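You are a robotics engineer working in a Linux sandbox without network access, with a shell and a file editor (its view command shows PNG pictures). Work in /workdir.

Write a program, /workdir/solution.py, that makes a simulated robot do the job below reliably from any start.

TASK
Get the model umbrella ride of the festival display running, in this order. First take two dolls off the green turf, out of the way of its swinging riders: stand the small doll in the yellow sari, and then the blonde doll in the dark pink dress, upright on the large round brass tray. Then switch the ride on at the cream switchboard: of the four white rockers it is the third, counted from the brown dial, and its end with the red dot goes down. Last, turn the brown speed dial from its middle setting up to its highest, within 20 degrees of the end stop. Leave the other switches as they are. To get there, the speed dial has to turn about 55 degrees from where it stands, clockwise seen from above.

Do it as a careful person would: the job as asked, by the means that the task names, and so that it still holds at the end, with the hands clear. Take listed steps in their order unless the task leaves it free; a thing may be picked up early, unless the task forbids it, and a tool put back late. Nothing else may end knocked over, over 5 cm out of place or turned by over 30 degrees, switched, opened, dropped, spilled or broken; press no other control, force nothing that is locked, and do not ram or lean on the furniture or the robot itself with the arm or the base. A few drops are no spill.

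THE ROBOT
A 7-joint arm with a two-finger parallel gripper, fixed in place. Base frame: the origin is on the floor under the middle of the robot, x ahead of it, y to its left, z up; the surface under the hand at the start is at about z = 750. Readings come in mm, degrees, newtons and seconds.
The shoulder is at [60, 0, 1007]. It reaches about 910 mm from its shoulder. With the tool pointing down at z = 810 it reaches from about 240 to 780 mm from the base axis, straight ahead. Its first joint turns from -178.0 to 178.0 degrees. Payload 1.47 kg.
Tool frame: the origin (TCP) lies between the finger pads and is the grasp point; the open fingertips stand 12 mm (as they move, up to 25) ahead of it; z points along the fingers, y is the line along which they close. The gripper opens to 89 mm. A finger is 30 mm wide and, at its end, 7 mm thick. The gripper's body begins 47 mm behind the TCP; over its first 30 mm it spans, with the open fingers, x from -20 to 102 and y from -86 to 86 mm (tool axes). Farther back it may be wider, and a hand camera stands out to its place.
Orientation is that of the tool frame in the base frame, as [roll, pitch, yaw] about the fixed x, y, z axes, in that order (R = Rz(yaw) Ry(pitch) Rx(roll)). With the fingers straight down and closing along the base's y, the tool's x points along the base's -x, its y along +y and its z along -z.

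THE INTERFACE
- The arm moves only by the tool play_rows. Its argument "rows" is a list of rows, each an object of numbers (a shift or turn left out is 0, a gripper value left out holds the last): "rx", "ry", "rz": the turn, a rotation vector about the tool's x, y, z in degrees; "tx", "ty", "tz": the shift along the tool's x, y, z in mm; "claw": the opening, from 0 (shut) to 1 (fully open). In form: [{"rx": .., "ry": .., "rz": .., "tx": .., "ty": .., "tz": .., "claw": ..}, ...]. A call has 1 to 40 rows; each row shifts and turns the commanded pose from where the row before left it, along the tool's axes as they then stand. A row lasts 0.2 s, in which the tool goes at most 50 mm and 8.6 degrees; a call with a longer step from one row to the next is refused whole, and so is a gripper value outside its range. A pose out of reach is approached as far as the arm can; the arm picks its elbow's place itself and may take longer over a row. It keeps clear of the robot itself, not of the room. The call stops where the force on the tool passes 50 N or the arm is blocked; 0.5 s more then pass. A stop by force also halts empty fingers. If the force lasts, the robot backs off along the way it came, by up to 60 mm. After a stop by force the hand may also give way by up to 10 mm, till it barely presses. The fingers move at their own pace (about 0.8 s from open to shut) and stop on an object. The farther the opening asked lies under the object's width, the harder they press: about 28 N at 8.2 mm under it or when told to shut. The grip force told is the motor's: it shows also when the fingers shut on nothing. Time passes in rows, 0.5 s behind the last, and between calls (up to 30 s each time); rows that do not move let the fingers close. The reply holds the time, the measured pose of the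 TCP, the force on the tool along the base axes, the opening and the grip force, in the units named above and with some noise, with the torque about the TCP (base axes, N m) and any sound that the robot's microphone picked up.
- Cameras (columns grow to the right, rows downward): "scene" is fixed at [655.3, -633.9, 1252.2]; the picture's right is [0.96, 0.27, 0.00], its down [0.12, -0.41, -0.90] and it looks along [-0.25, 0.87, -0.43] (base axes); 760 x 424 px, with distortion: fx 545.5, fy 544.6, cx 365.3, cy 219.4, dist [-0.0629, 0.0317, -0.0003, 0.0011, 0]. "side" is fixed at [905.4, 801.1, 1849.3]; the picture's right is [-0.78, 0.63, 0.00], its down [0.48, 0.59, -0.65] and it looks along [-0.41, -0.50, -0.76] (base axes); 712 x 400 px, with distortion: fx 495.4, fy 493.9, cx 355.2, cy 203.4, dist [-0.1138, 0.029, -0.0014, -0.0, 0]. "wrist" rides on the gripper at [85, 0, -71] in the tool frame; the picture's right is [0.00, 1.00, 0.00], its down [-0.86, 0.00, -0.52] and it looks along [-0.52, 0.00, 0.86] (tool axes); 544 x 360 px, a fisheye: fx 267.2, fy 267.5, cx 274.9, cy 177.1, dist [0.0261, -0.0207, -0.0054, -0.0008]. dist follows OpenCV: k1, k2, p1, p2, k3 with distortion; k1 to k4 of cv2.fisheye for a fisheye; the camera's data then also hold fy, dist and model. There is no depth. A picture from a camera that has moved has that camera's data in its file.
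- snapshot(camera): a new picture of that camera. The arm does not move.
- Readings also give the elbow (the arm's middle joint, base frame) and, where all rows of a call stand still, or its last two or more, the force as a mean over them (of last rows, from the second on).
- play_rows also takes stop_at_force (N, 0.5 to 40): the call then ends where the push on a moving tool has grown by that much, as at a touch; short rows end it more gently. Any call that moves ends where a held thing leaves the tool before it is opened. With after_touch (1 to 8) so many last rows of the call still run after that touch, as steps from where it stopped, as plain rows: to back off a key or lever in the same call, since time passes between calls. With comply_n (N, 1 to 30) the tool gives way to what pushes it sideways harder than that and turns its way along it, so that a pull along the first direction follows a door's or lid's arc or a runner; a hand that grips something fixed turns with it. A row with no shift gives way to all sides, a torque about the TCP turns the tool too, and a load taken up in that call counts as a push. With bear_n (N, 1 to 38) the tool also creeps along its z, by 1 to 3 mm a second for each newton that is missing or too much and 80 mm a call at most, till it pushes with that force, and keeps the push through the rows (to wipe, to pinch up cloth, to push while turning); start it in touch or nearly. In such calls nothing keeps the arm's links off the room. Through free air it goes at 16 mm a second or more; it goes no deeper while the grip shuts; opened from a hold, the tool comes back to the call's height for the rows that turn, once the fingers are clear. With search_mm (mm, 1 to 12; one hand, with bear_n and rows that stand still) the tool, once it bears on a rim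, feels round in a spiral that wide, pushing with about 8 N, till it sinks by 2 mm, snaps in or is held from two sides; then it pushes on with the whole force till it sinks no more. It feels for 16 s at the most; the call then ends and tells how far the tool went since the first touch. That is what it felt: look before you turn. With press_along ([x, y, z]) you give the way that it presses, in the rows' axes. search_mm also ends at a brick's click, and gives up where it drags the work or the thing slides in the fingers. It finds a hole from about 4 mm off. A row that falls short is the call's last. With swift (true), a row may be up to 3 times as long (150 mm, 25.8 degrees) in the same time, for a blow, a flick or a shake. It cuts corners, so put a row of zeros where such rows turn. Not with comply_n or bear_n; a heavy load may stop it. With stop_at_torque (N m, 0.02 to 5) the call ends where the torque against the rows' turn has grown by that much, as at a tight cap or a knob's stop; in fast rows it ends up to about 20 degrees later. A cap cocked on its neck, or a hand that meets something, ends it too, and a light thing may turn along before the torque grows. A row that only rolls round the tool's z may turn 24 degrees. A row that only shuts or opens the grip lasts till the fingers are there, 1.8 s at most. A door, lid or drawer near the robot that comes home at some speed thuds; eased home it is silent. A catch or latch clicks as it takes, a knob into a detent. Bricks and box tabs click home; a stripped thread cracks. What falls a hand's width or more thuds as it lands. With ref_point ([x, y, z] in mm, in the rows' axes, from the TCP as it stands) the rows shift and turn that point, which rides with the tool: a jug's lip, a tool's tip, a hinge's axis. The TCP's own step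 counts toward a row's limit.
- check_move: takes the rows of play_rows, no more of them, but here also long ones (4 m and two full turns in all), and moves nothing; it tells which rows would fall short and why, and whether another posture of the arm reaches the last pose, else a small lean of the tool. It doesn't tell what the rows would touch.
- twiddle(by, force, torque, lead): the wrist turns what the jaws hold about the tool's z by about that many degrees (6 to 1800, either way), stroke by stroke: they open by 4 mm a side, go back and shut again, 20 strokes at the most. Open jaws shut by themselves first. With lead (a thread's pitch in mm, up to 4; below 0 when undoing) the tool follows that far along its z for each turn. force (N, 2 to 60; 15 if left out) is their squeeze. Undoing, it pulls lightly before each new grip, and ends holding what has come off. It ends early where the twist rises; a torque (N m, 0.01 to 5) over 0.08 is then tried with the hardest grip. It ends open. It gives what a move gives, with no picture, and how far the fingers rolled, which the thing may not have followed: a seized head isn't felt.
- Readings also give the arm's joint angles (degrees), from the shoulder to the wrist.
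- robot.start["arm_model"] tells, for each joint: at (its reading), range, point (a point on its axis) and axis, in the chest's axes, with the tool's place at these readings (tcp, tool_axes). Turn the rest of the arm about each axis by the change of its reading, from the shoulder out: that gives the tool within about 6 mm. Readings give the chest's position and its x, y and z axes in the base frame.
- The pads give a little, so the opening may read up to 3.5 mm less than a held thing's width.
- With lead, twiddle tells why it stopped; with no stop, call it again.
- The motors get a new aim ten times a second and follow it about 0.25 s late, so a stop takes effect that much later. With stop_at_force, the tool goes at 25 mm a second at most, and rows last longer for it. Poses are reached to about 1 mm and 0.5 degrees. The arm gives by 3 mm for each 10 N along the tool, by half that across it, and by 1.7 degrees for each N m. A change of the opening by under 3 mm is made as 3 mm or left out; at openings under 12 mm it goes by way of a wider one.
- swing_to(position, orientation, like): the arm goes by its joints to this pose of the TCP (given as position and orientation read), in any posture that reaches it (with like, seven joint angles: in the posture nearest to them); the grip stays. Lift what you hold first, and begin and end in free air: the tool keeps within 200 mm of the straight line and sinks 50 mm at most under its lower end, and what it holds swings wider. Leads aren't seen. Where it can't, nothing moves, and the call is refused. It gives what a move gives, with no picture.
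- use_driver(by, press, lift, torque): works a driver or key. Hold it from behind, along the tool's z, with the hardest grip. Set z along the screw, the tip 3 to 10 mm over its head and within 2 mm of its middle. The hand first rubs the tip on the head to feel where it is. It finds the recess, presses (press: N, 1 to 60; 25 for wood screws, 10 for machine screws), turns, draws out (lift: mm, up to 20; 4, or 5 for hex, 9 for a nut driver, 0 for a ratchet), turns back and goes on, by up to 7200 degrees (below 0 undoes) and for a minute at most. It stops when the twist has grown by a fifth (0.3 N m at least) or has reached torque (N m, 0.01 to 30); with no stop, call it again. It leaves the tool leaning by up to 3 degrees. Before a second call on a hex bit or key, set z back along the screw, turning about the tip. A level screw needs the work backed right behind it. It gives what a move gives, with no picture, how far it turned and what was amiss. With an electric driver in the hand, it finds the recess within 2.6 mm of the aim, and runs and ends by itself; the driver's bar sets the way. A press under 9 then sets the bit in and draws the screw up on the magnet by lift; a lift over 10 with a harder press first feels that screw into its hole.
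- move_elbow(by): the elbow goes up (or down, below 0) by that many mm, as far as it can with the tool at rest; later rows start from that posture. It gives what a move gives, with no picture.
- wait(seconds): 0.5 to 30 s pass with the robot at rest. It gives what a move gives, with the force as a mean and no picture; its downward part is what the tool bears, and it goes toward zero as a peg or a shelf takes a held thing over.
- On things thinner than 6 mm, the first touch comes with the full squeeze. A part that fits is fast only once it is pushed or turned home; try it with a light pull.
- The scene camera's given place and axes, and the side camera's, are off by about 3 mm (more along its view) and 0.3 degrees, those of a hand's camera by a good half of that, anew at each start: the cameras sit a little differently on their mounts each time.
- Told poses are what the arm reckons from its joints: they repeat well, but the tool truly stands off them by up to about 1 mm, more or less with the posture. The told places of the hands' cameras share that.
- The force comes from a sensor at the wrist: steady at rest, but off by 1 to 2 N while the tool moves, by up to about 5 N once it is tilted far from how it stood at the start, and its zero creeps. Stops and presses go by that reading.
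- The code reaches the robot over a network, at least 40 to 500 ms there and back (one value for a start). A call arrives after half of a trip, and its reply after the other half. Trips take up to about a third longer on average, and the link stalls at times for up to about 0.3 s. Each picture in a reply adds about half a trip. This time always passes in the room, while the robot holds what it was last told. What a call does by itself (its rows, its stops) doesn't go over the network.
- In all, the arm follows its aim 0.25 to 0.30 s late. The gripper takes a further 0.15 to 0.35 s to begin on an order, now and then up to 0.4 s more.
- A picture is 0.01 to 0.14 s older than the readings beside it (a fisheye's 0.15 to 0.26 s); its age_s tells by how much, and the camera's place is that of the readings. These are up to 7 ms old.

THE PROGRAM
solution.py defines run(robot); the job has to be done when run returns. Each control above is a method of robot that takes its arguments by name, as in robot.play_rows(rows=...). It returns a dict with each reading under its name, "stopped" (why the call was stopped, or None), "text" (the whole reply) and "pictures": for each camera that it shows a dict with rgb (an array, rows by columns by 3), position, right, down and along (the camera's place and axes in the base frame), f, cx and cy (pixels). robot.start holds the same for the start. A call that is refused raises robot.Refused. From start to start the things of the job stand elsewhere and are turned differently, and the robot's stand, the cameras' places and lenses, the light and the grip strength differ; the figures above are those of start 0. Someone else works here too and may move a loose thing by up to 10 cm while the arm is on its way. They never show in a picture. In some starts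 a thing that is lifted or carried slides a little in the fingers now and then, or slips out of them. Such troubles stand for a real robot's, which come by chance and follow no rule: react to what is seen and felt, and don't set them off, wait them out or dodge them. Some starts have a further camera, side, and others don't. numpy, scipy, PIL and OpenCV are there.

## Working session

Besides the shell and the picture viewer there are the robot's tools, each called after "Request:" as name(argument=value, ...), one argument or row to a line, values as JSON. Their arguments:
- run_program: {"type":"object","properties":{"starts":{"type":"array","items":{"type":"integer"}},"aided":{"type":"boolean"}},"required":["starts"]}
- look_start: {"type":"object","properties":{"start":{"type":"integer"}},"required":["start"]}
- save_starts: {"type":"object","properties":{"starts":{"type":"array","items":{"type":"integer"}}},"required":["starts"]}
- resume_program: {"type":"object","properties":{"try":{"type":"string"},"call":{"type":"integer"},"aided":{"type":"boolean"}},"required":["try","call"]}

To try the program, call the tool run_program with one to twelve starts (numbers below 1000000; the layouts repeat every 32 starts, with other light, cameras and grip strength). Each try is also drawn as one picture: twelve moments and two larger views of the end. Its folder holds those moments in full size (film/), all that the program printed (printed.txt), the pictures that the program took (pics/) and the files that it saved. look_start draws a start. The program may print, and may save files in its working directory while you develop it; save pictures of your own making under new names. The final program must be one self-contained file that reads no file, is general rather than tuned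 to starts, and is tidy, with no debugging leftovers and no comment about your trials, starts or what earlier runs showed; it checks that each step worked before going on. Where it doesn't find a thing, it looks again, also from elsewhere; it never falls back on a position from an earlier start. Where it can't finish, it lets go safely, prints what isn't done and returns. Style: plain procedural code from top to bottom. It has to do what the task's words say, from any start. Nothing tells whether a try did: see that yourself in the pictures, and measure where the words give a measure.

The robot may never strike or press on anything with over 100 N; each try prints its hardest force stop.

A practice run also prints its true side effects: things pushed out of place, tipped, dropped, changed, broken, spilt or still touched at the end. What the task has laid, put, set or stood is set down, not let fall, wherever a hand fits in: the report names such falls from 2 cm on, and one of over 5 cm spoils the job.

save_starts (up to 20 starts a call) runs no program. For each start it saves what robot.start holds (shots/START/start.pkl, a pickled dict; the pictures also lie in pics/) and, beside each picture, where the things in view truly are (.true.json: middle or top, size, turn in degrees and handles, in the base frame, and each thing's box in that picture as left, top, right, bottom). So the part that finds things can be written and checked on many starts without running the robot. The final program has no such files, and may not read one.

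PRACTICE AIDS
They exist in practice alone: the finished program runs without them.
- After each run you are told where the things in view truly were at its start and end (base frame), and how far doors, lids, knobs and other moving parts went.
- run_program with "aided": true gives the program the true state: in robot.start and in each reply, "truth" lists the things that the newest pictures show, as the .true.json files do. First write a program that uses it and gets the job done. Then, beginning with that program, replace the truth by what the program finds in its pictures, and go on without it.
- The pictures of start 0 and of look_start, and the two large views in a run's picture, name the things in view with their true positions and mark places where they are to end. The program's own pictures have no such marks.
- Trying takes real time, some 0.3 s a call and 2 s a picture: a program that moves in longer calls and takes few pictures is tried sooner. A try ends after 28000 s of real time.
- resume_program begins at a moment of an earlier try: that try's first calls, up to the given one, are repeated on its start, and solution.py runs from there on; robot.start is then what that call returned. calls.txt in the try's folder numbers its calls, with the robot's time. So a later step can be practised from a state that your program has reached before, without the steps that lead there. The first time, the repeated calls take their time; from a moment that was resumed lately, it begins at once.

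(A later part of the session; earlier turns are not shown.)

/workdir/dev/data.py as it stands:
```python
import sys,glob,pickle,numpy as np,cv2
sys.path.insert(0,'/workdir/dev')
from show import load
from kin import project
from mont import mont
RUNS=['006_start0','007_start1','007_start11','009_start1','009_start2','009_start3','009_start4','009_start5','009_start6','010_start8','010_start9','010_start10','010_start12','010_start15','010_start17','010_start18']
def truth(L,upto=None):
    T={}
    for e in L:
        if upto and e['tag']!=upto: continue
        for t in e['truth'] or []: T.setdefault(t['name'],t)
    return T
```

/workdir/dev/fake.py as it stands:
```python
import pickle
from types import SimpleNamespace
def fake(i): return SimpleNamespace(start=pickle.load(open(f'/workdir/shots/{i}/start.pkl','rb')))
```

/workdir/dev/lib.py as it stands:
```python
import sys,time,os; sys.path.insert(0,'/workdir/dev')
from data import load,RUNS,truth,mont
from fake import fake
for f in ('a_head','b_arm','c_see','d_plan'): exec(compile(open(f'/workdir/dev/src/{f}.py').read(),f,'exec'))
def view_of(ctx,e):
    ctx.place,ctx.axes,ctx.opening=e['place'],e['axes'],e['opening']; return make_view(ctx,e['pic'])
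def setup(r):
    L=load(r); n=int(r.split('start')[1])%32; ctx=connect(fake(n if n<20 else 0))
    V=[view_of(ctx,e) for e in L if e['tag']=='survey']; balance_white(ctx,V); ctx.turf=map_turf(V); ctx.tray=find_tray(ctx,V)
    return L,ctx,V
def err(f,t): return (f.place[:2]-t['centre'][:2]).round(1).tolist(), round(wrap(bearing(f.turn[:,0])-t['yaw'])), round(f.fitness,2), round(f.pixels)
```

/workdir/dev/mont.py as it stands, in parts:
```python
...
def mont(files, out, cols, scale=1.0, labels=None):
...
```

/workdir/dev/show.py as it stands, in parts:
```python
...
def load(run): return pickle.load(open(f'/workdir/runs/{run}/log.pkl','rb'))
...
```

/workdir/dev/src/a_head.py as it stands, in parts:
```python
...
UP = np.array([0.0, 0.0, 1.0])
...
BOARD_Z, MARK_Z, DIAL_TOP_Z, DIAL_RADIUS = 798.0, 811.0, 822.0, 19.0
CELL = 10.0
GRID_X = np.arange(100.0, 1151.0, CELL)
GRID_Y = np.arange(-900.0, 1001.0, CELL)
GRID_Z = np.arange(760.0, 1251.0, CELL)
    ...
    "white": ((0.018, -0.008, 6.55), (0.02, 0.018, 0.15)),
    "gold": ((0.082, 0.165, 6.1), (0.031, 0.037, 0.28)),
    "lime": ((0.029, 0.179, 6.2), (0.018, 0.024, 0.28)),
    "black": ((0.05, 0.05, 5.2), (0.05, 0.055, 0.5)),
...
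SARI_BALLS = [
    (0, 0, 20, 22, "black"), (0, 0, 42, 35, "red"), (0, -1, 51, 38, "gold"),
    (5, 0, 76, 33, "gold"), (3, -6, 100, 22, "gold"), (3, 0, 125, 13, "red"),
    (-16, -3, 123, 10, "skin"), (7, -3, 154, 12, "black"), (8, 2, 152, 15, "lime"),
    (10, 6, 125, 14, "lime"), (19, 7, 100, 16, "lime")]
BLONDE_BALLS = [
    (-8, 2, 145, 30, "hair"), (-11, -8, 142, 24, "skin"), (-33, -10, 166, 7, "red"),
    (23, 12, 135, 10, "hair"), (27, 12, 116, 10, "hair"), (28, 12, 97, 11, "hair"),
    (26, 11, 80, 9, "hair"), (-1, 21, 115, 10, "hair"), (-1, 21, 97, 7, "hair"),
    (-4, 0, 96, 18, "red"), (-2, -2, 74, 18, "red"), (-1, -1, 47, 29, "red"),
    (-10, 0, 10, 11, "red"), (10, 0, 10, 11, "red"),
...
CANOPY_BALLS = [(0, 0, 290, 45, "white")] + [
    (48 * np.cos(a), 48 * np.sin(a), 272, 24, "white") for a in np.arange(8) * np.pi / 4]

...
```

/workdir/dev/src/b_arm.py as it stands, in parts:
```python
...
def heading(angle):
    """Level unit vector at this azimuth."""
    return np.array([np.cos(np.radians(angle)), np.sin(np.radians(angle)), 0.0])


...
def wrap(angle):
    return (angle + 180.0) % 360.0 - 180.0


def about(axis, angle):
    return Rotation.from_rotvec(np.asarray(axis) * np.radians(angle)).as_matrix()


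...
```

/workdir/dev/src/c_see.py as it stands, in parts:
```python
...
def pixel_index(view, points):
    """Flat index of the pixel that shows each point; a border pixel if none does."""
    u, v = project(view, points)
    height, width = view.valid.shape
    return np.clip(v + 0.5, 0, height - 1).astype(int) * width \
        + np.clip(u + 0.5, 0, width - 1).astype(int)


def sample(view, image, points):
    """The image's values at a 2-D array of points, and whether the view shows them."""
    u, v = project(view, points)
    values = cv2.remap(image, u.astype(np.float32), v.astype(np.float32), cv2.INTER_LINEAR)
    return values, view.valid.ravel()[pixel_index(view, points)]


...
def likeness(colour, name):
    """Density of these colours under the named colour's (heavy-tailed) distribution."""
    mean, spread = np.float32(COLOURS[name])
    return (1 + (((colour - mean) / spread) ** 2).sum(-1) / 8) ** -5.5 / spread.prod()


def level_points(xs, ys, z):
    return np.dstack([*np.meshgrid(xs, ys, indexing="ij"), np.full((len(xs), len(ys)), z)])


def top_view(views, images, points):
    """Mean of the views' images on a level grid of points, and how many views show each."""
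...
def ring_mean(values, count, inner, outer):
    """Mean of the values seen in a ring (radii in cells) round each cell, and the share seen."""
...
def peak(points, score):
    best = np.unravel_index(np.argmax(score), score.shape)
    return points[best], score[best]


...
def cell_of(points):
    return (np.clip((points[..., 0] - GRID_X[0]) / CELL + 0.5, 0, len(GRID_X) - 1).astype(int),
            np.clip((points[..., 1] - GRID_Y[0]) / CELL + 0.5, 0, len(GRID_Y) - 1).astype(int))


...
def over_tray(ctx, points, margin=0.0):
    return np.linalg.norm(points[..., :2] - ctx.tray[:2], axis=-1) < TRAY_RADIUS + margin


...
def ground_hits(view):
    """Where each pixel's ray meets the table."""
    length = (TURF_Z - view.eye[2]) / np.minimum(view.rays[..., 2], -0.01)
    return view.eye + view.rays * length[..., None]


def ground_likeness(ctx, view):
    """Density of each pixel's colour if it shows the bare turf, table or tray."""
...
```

View /workdir/dev/t.png

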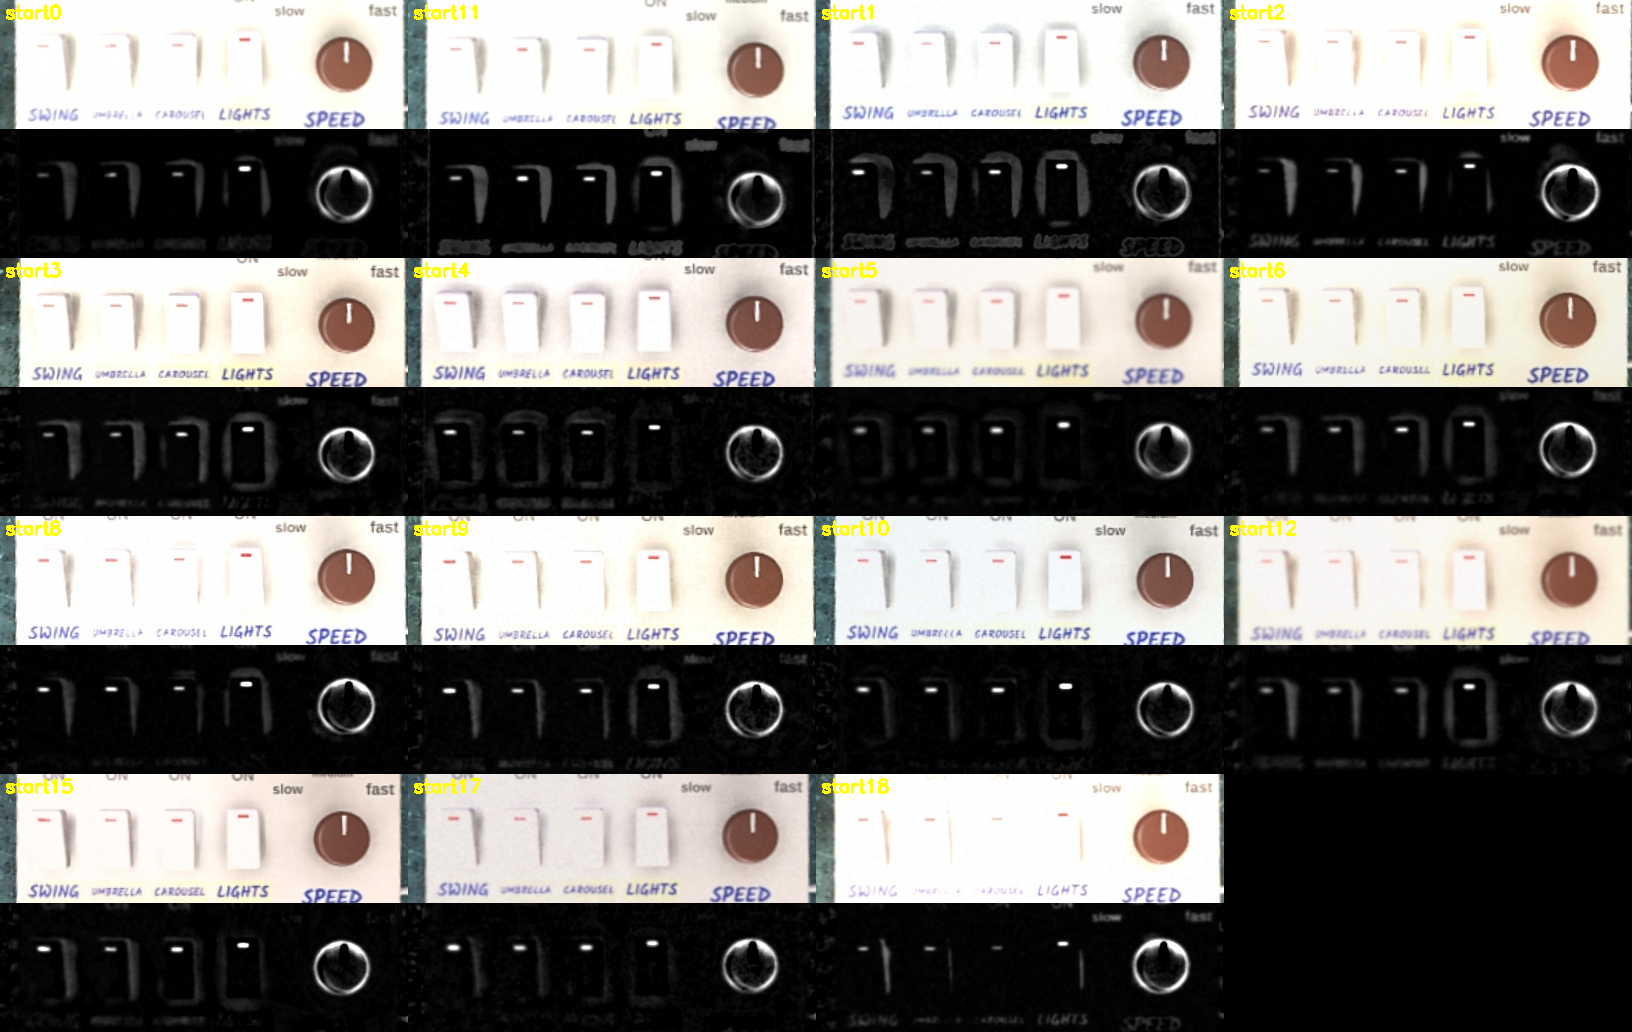

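```bash
cd /workdir/dev; cat >> src/c_see.py <<'E'


# ---------------------------------------------------------------- switchboard

def brownness(view):
    return (view.colour[..., 0] > 0.075) & (view.colour[..., 2] < 6.25)


def paleness(view):
    return (np.abs(view.colour[..., :2] - 0.015).max(-1) < 0.05) & (view.colour[..., 2] > 6.1)


def find_dial(ctx, views, xs, ys):
    """Middle of the dial's top: a brown disc on a pale face, somewhere on this grid."""
    step = xs[1] - xs[0]
    points = level_points(xs, ys, DIAL_TOP_Z - 9.0)
    brown, count = top_view(views, [brownness(view) for view in views], points)
    pale, _ = top_view(views, [paleness(view) for view in views], points)
    disc, seen = ring_mean(brown, count, 0.0, DIAL_RADIUS / step)
    ring, around = ring_mean(pale, count, (DIAL_RADIUS + 2) / step, (DIAL_RADIUS + 15) / step)
    middle, score = peak(points, disc * ring * (seen > 0.95) * (around > 0.5)
                         * ctx.turf[cell_of(points)])
    ctx.debug = score
    return np.array([*middle[:2], DIAL_TOP_Z]) if score > 0.35 else None


def board_points(dial, direction, along, across, z):
    """Points at these distances from the dial, along the row of rockers and to its left."""
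    return np.array([*dial[:2], z]) + along[:, None, None] * heading(direction) \
        + across[None, :, None] * heading(direction + 90.0)


def find_row(views, dial):
    """Azimuth from the dial in which the pale board runs on."""
    pale = [paleness(view) for view in views]
    across = np.array([-80.0, -70.0, -40.0, -20.0, 20.0, 40.0, 70.0, 80.0])
    directions = np.arange(-180.0, 180.0, 2.0)
    points = np.vstack([board_points(dial, d, np.arange(40.0, 231.0, 10.0), across, BOARD_Z)
                        for d in directions])
    share = top_view(views, pale, points)[0].reshape(len(directions), -1, len(across)).mean(1)
    return directions[np.argmax(share @ np.where(np.abs(across) < 50.0, 1.0, -0.5))]


def find_marks(view, dial, direction):
    """The four rockers' red marks, counted from the dial, or None."""
    points = board_points(dial, direction, np.arange(30.0, 250.0, 0.5),
                          np.arange(-35.0, 35.0, 0.5), MARK_Z)
    rgb, shown = sample(view, view.lens["rgb"].astype(np.float32), points)
    red = cv2.GaussianBlur(rgb @ np.float32([1.0, -1.6, 0.6]), (0, 0), sigmaX=2.0, sigmaY=4.0)
    around = np.max([np.roll(red, shift, axis) for axis, far in ((0, 18), (1, 10))
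                     for shift in (-far, far)], 0)
    dash = (red - around) * ndimage.binary_erosion(shown, iterations=20)
    tops = np.argwhere(dash == ndimage.maximum_filter(dash, size=(50, 140)))
    tops = tops[np.argsort(-dash[tuple(tops.T)])[:4]]
    tops = tops[np.argsort(tops[:, 0])]
    marks = points[tuple(tops.T)]
    ctx_debug = dash[tuple(tops.T)].round()
    if len(marks) < 4 or dash[tuple(tops.T)].min() < 2.5:
        return None
    pitches, sides = np.diff(marks @ heading(direction)), marks @ heading(direction + 90.0)
    return marks if np.ptp(pitches) < 6.0 and np.ptp(sides) < 14.0 else None


def read_pointer(view, dial):
    """Azimuth of the white line on the dial's top, or None."""
    angles = np.arange(-180.0, 180.0, 1.0)
    shifts = level_points(np.arange(-2.0, 2.1), np.arange(-2.0, 2.1), 0.0).reshape(-1, 3)
    spokes = np.arange(4.0, 15.0)[:, None, None] * np.array([heading(a) for a in angles])
    light, shown = sample(view, view.colour[..., 2].copy(), dial + spokes)
    light = ndimage.gaussian_filter1d(light.mean(0), 4.0, mode="wrap")
    if not shown.all() or light.max() - np.median(light) < 0.15:
        return None
    return angles[np.argmax(light)]


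# ---------------------------------------------------------------- obstacles

def covered(view, balls):
    """The pixels that look at any of the balls (x, y, z, radius)."""
    mask = np.zeros(view.valid.shape, bool)
    for *centre, radius in balls:
        way = centre - view.eye
        mask |= view.rays @ way > np.sqrt(max(way @ way - radius ** 2, 0.0))
    return mask


def map_heights(ctx, views, known):
    """Heights of what stands about, apart from the tray and the known balls.

    Space in front of bare turf or table is empty. What is left of it counts as an
    obstacle if it reaches down to the ground, or if it is green like a leaf.
    """
    voxels = np.stack(np.meshgrid(GRID_X, GRID_Y, GRID_Z, indexing="ij"), -1).astype(np.float32)
    near_turf = ndimage.distance_transform_edt(~ctx.turf, sampling=CELL) < 265.0
    left = np.flatnonzero(np.broadcast_to(near_turf[..., None], voxels.shape[:3]))
    filled, leafy = np.zeros((2, voxels[..., 0].size), int)
    for view in views:
        bare = ground_likeness(ctx, view) > 0.5 * likeness(view.colour, "any")
        bare = ndimage.binary_opening(bare & view.valid, np.ones((5, 5)))
        bare = ndimage.binary_erosion(bare, iterations=2)
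        other = ~bare & ndimage.binary_erosion(view.valid, iterations=5) \
            & ~covered(view, known + [0, 0, 0, 12]) & ~over_tray(ctx, ground_hits(view), 15.0)
        leaf = other & (view.colour[..., 0] < -0.03) & (view.colour[..., 1] > 0.06)
        index = pixel_index(view, voxels.reshape(-1, 3)[left])
        filled[left] += other.ravel()[index]
        leafy[left] += leaf.ravel()[index]
        left = left[~bare.ravel()[index]]
    unknown = np.zeros(len(filled), bool)
    unknown[left] = True
    unknown, filled, leafy = (a.reshape(voxels.shape[:3]) for a in (unknown, filled, leafy))
    standing = np.logical_and.accumulate(unknown, axis=2) & (filled >= 2)
    leaves = unknown & (leafy >= 2) & (2 * leafy >= filled)
    return np.where(standing | leaves, GRID_Z, 0.0).max(2)
E
sed -i 's/(48 \* np.cos(a), 48 \* np.sin(a), 272, 24/(51 * np.cos(a), 51 * np.sin(a), 265, 28/; s/"gold": ((0.082, 0.165, 6.1), (0.031, 0.037, 0.28))/"gold": ((0.082, 0.17, 6.0), (0.031, 0.037, 0.33))/; s/"lime": ((0.029, 0.179, 6.2), (0.018, 0.024, 0.28))/"lime": ((0.029, 0.179, 6.1), (0.018, 0.024, 0.33))/' src/a_head.py
cat > t4.py <<'E'
from lib import *
def balls_at(balls,f): return np.array([[*(f.place+f.turn@b[:3]),b[3]] for b in balls])
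ims=[];lab=[]
for r in RUNS:
    L,ctx,V=setup(r); T=truth(L,'survey'); d=np.array(T['speed dial']['pivot']); sw=np.array(T['umbrella switch']['pivot'])
    dial=find_dial(ctx,V,np.arange(300,1000,3.),np.arange(-800,900,3.)); s=f'{r[4:]} dial {(dial-d)[:2]} {ctx.debug:.2f}'
    row=find_row(V,dial); s+=f' row {row}'
    for e in L:
        if e['tag'] in('board','dial_near','turned'):
            v=view_of(ctx,e); d2=find_dial(ctx,[v],dial[0]+np.arange(-60,60,.7),dial[1]+np.arange(-60,60,.7))
            now=[t['now'] for t in e['truth'] if t['name']=='speed dial']
            s+=f" | {(d2-d)[:2].round(1)} {ctx.debug:.1f} p {read_pointer(v,d2)} {60-now[0]:.0f}"
            if e['tag']=='board':
                m=find_marks(v,d2,row); s+=f' m {None if m is None else (m[2]-sw)[:2].round(1)}'
    print(s,flush=True)
    K=[]
    for n,b in(('yellow sari doll',SARI_BALLS),('blonde doll',BLONDE_BALLS)):
        t=T[n]; K.append(balls_at(b,SimpleNamespace(place=np.array([*t['centre'][:2],756]),turn=about(UP,t['yaw']))))
    t0=time.time(); H=map_heights(ctx,V,np.vstack(K))
    im=cv2.applyColorMap(np.clip((H-750)/400*255,0,255).astype(np.uint8),cv2.COLORMAP_TURBO); im[H==0]=np.where(ctx.turf[H==0][:,None],(60,60,30),(90,90,90))
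    for n,c in(('yellow sari doll',(0,255,255)),('blonde doll',(255,0,255)),('large brass tray',(255,255,255))):
        i,j=cell_of(np.array(T[n]['centre'])); cv2.circle(im,(int(j),int(i)),11 if 'tray' in n else 3,c,1)
    ims.append(cv2.resize(im[::-1,::-1],None,fx=3,fy=3,interpolation=0)); lab.append(r[4:])
print(time.time()-t0)
mont(ims[:2]+ims[4:14],'t.png',3,1,lab[:2]+lab[4:14])
E
python t4.py
```

```text
start0 dial [1. 0.] 0.69 row 92.0 | [0.5 0.2] 0.9 p 10.0 0 m [13.4  0.7]
start1 dial [1. 1.] 0.74 row 92.0
start11 dial [-2. -1.] 0.76 row 92.0 | [-3.2 -2.2] 0.9 p 9.0 0 m [10.6 -0.6] | [-3.2 -2.9] 0.9 p 9.0 0 | [-3.9  0.6] 0.9 p -52.0 -56
start1 dial [1. 1.] 0.73 row 90.0 | [ 1.9 -0.9] 0.9 p 10.0 0 m [14.9  1.6] | [0.5 0.5] 0.9 p 8.0 0 | [1.9 0.5] 0.7 p -49.0 -52
start2 dial [ 4. -1.] 0.66 row 90.0 | [ 2.1 -1.5] 0.9 p 9.0 0 m [16.1  3.5] | [0.  0.6] 0.9 p 7.0 0
start3 dial [-2.  0.] 0.72 row 88.0 | [-1.1 -1.9] 0.9 p 11.0 0 m [12.  -1.8] | [-1.8 -1.9] 0.9 p 6.0 0 | [-1.8 -1.2] 0.7 p -48.0 -52
start4 dial [-1.  0.] 0.78 row 92.0 | [-0.1 -1.9] 0.9 p 11.0 0 m [13.6  2.2]
start5 dial [1. 0.] 0.61 row 90.0 | [ 1.2 -1.9] 0.9 p 7.0 0 m [14.7  0.6] | [ 0.5 -1.2] 0.9 p 6.0 0 | [ 1.2 -1.2] 0.6 p -51.0 -52
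start6 dial [ 4. -2.] 0.77 row 92.0 | [2.1 0.3] 0.9 p 9.0 0 m [15.4  1.9] | [0.7 1.7] 0.8 p 8.0 0 | [2.1 1. ] 0.8 p -50.0 -52
start8 dial [ 4. -4.] 0.74 row 92.0 | [ 2.8 -1. ] 0.9 p 8.0 0 m [14.6  1.5] | [ 1.4 -0.3] 0.9 p 0.0 0 | [ 0.  -1.7] 0.9 p -56.0 -55
start9 dial [ 1. -7.] 0.71 row 90.0 | [ 0.5 -1.2] 0.9 p 9.0 0 m [13.   2.8] | [-0.2  0.9] 0.9 p 0.0 0 | [1.2 0.9] 0.9 p -60.0 -55
start10 dial [ 1. -2.] 0.77 row 92.0 | [-0.2 -3.2] 0.9 p 9.0 0 m [13.6 -1.6] | [-0.2 -1.8] 0.9 p 1.0 0 | [-0.9 -1.1] 0.9 p -54.0 -55
start12 dial [1. 0.] 0.67 row 92.0 | [ 0.5 -0.5] 0.9 p 8.0 0 m [13.3  2. ] | [-0.2  0.9] 0.9 p 0.0 0 | [0.5 0.2] 0.9 p -57.0 -55
start15 dial [1. 1.] 0.70 row 92.0 | [-0.2  1.9] 0.9 p 9.0 0 m [12.7  1.9] | [-0.9  2.6] 0.9 p 2.0 0 | [0.5 2.6] 0.9 p -53.0 -55
start17 dial [5. 0.] 0.75 row 92.0 | [1.7 1.6] 0.9 p 9.0 0 m [13.6  1.1] | [1.  0.9] 0.9 p 1.0 0 | [1.  0.2] 0.9 p -59.0 -58
start18 dial [1. 0.] 0.71 row 92.0 | [ 1.2 -0.5] 0.9 p 10.0 0 m [13.6 -0.5] | [ 0.5 -0.5] 0.8 p 0.0 0 | [0.5 0.2] 0.9 p -58.0 -55
0.4960951805114746
```

View /workdir/dev/t.png

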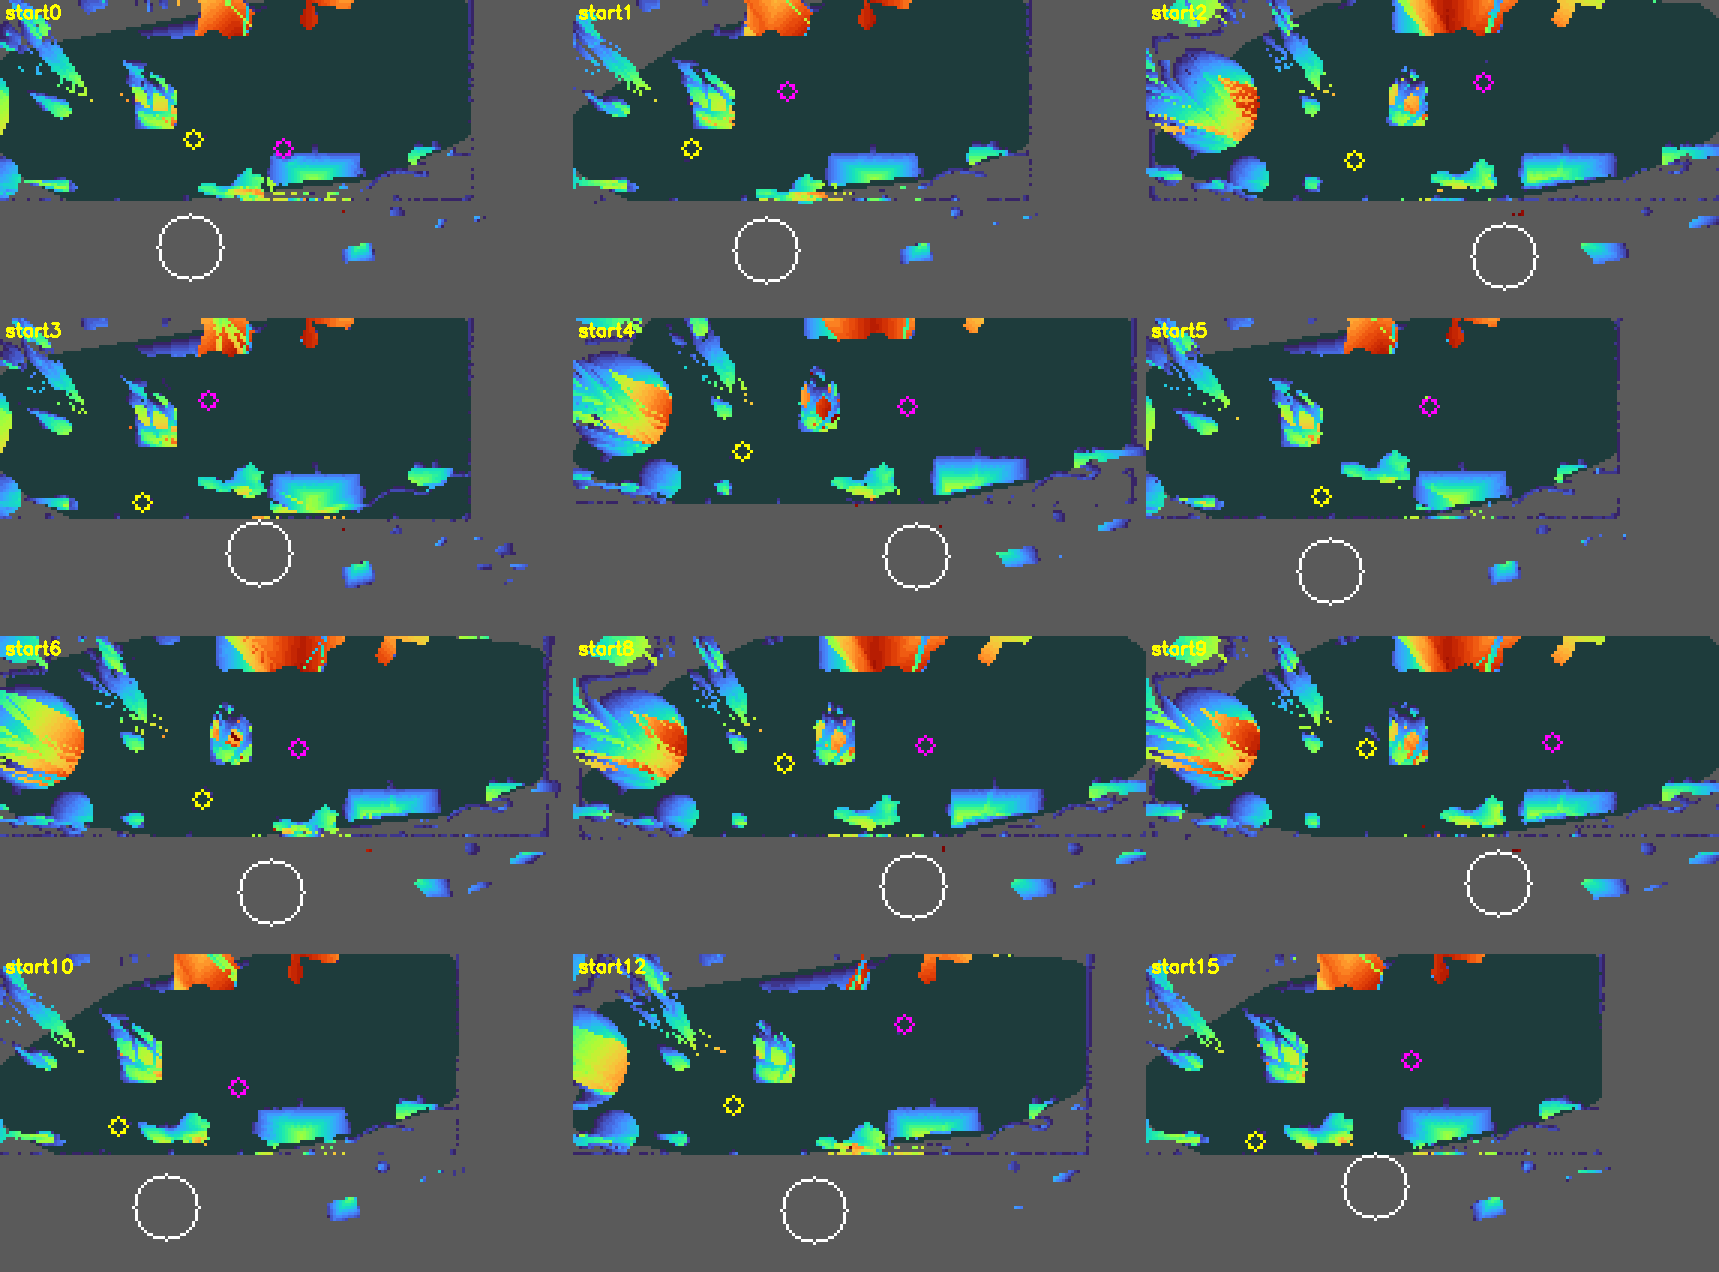

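```bash
cd /workdir/dev; cat > t5.py <<'E'
from lib import *
R={}
for r in RUNS[2:]:
    L,ctx,V=setup(r); T=truth(L,'survey'); d=np.array(T['speed dial']['pivot'])
    for e in L:
        if e['tag'] in('board','dial_near','turned'):
            v=view_of(ctx,e); d2=find_dial(ctx,[v],d[0]+np.arange(-60,60,.7),d[1]+np.arange(-60,60,.7))
            now=[t['now'] for t in e['truth'] if t['name']=='speed dial'][0]
            for z in (822,825,827,829,831):
                R.setdefault(z,[]).append(wrap(read_pointer(v,np.array([*d2[:2],z]))-(60-now)))
for z in R: print(z,np.mean(R[z]).round(1),np.std(R[z]).round(1),np.abs(R[z]).max().round(1))
L=load('007_start1'); print([(e['tag'],[ (t['centre'],t['tilt'],t['foot_top_z'],t['yaw']) for t in e['truth'] if t['name']=='yellow sari doll']) for e in L[8:]])
E
python t5.py; grep -A14 ^sari ../runs/009_start3/log.txt | sed -E 's/ +/ /g' | cut -c1-170;  grep -A10 ^blonde ../runs/009_start1/log.txt | sed -E 's/ +/ /g' | cut -c1-170
```

```text
822 4.8 4.7 11.0
825 8.4 7.8 18.0
827 10.6 9.7 22.0
829 -0.5 47.4 174.7
831 -35.9 80.9 177.0
[('sari_far', [([656.0, 614.0, 841.0], 0, [756.0, 926.0], -142.0)]), ('sari_near', [([656.0, 614.0, 841.0], 0, [756.0, 926.0], -142.0)]), ('sari_at', [([656.0, 614.0, 841.0], 0, [756.0, 926.0], -142.0)]), ('sari_shut', [([654.0, 615.0, 842.0], 3, [755.0, 930.0], -141.0)]), ('sari_lifted', [([653.0, 616.0, 866.0], 3, [779.0, 954.0], -142.0)])]
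sari az 0 tilt 30 rel 34.0 gap 91.0 cost 0.0
 far t=30.9 tcp=[ 502. 479. 1042.] w=88.9 g=0.1 F=[ 0.2 -0.1 0. ] | [544.0, 532.0, 841.0] yaw -77.0 tilt 0 z [756.0, 926.0] [] 
 near t=33.5 tcp=[521. 498. 964.] w=88.9 g=0.1 F=[-0.1 0.1 -0.3] | [544.0, 532.0, 841.0] yaw -77.0 tilt 0 z [756.0, 926.0] [] 
 at t=38.3 tcp=[548. 525. 899.] w=64.0 g=0.1 F=[ 0.1 -0.3 0. ] | [544.0, 532.0, 841.0] yaw -77.0 tilt 0 z [756.0, 926.0] [] 
 shut t=44.1 tcp=[548. 525. 901.] w=28.9 g=22.4 F=[ 0.4 -1.5 4.6] | [546.0, 529.0, 843.0] yaw -75.0 tilt 4 z [755.0, 932.0] [] 
 lifted t=47.3 tcp=[548. 525. 925.] w=14.4 g=27.9 F=[ 0.3 -0.8 2.7] | [550.0, 540.0, 844.0] yaw -97.0 tilt 5 z [754.0, 933.0] [] 
 route [2.8 2.8 2.9] [[548.0, 525.0, 941.0], [400.0, 382.0, 941.0], [379.0, 179.0, 941.0], [379.0, 179.0, 937.0]] [-43, -21, 2, 2]
 carry t=48.6 tcp=[548. 525. 939.] w=12.5 g=27.9 F=[ 0. -0.1 -0.7] | [547.0, 547.0, 859.0] yaw -104.0 tilt 13 z [764.0, 954.0] [] 
 carry t=51.4 tcp=[400. 382. 941.] w=12.5 g=28.3 F=[-0.1 0. -1.3] | [391.0, 403.0, 862.0] yaw -83.0 tilt 13 z [766.0, 957.0] [] 
 carry t=54.0 tcp=[378. 178. 941.] w=12.5 g=27.8 F=[ 0. 0. -1.] | [363.0, 194.0, 862.0] yaw -61.0 tilt 13 z [766.0, 957.0] [] 
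 carry t=54.8 tcp=[379. 179. 936.] w=12.5 g=28.1 F=[ 0.4 -0.1 -1. ] | [363.0, 194.0, 857.0] yaw -61.0 tilt 13 z [762.0, 953.0] [] 
 touch t=58.2 tcp=[378. 179. 922.] w=12.5 g=28.5 F=[0.2 0. 0.3] | [363.0, 194.0, 844.0] yaw -61.0 tilt 13 z [748.0, 939.0] [] stopped in row 8: the force on the tool chan
 touch t=59.3 tcp=[378. 179. 922.] w=12.5 g=27.9 F=[0.2 0.2 0. ] | [363.0, 194.0, 844.0] yaw -61.0 tilt 13 z [748.0, 939.0] [] 
 open t=62.3 tcp=[378. 179. 922.] w=42.9 g=0.2 F=[ 0.3 0. -0.3] | [356.0, 195.0, 843.0] yaw -61.0 tilt 10 z [750.0, 936.0] [] 
 done t=66.0 tcp=[ 381. 135. 1001.] w=88.9 g=0.0 F=[ 0.2 -0.1 -0.2] | [340.0, 195.0, 839.0] yaw -60.0 tilt 0 z [754.0, 924.0] [] 
blonde az -10 tilt 50 rel 116.0 gap 63.0 cost 0.7
 far t=80.2 tcp=[ 757. 267. 1016.] w=88.5 g=0.0 F=[0.7 0.5 0.7] | [849.0, 289.0, 842.0] yaw 164.0 tilt 0 z [756.0, 928.0] [] 
 near t=83.0 tcp=[800. 276. 946.] w=88.5 g=0.1 F=[0.7 0.5 0.9] | [849.0, 289.0, 842.0] yaw 164.0 tilt 0 z [756.0, 928.0] [] 
 at t=87.4 tcp=[854. 284. 900.] w=88.5 g=0.1 F=[0.6 0.3 0.7] | [849.0, 289.0, 842.0] yaw 164.0 tilt 0 z [756.0, 928.0] [] 
 shut t=92.3 tcp=[854. 285. 901.] w=58.4 g=25.6 F=[0.6 0.4 0.9] | [849.0, 287.0, 842.0] yaw 164.0 tilt 1 z [756.0, 929.0] [] 
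 lifted t=95.1 tcp=[854. 285. 926.] w=58.4 g=25.2 F=[0.5 0.5 0.3] | [849.0, 288.0, 867.0] yaw 164.0 tilt 1 z [780.0, 954.0] [] 
 route [8.8 9.1 9.5] [[854.0, 285.0, 1091.0], [600.0, 365.0, 1091.0], [341.0, 305.0, 1091.0], [341.0, 305.0, 937.0]] [-80, -80, -80, -80]
TROUBLE the arm did not get to [ 854. 285. 1091.] (stopped in row 7: the held thing left the tool; the commanded pose is now the measured one)
 trouble t=97.9 tcp=[ 855. 284. 1069.] w=2.1 g=2.2 F=[ 0.7 -0.1 1.5] | [669.0, 348.0, 785.0] yaw -38.0 tilt 89 z [751.0, 819.0] ['heard: thud'] stopped in row 7: the held
 trouble t=102.6 tcp=[ 855. 284. 1069.] w=88.5 g=0.1 F=[0.6 0.7 0.6] | [669.0, 348.0, 785.0] yaw -38.0 tilt 89 z [751.0, 819.0] [] 
 trouble t=104.7 tcp=[ 854. 284. 1100.] w=88.5 g=0.0 F=[0.7 0.5 0.8] | [669.0, 348.0, 785.0] yaw -38.0 tilt 89 z [751.0, 819.0] [] 
```

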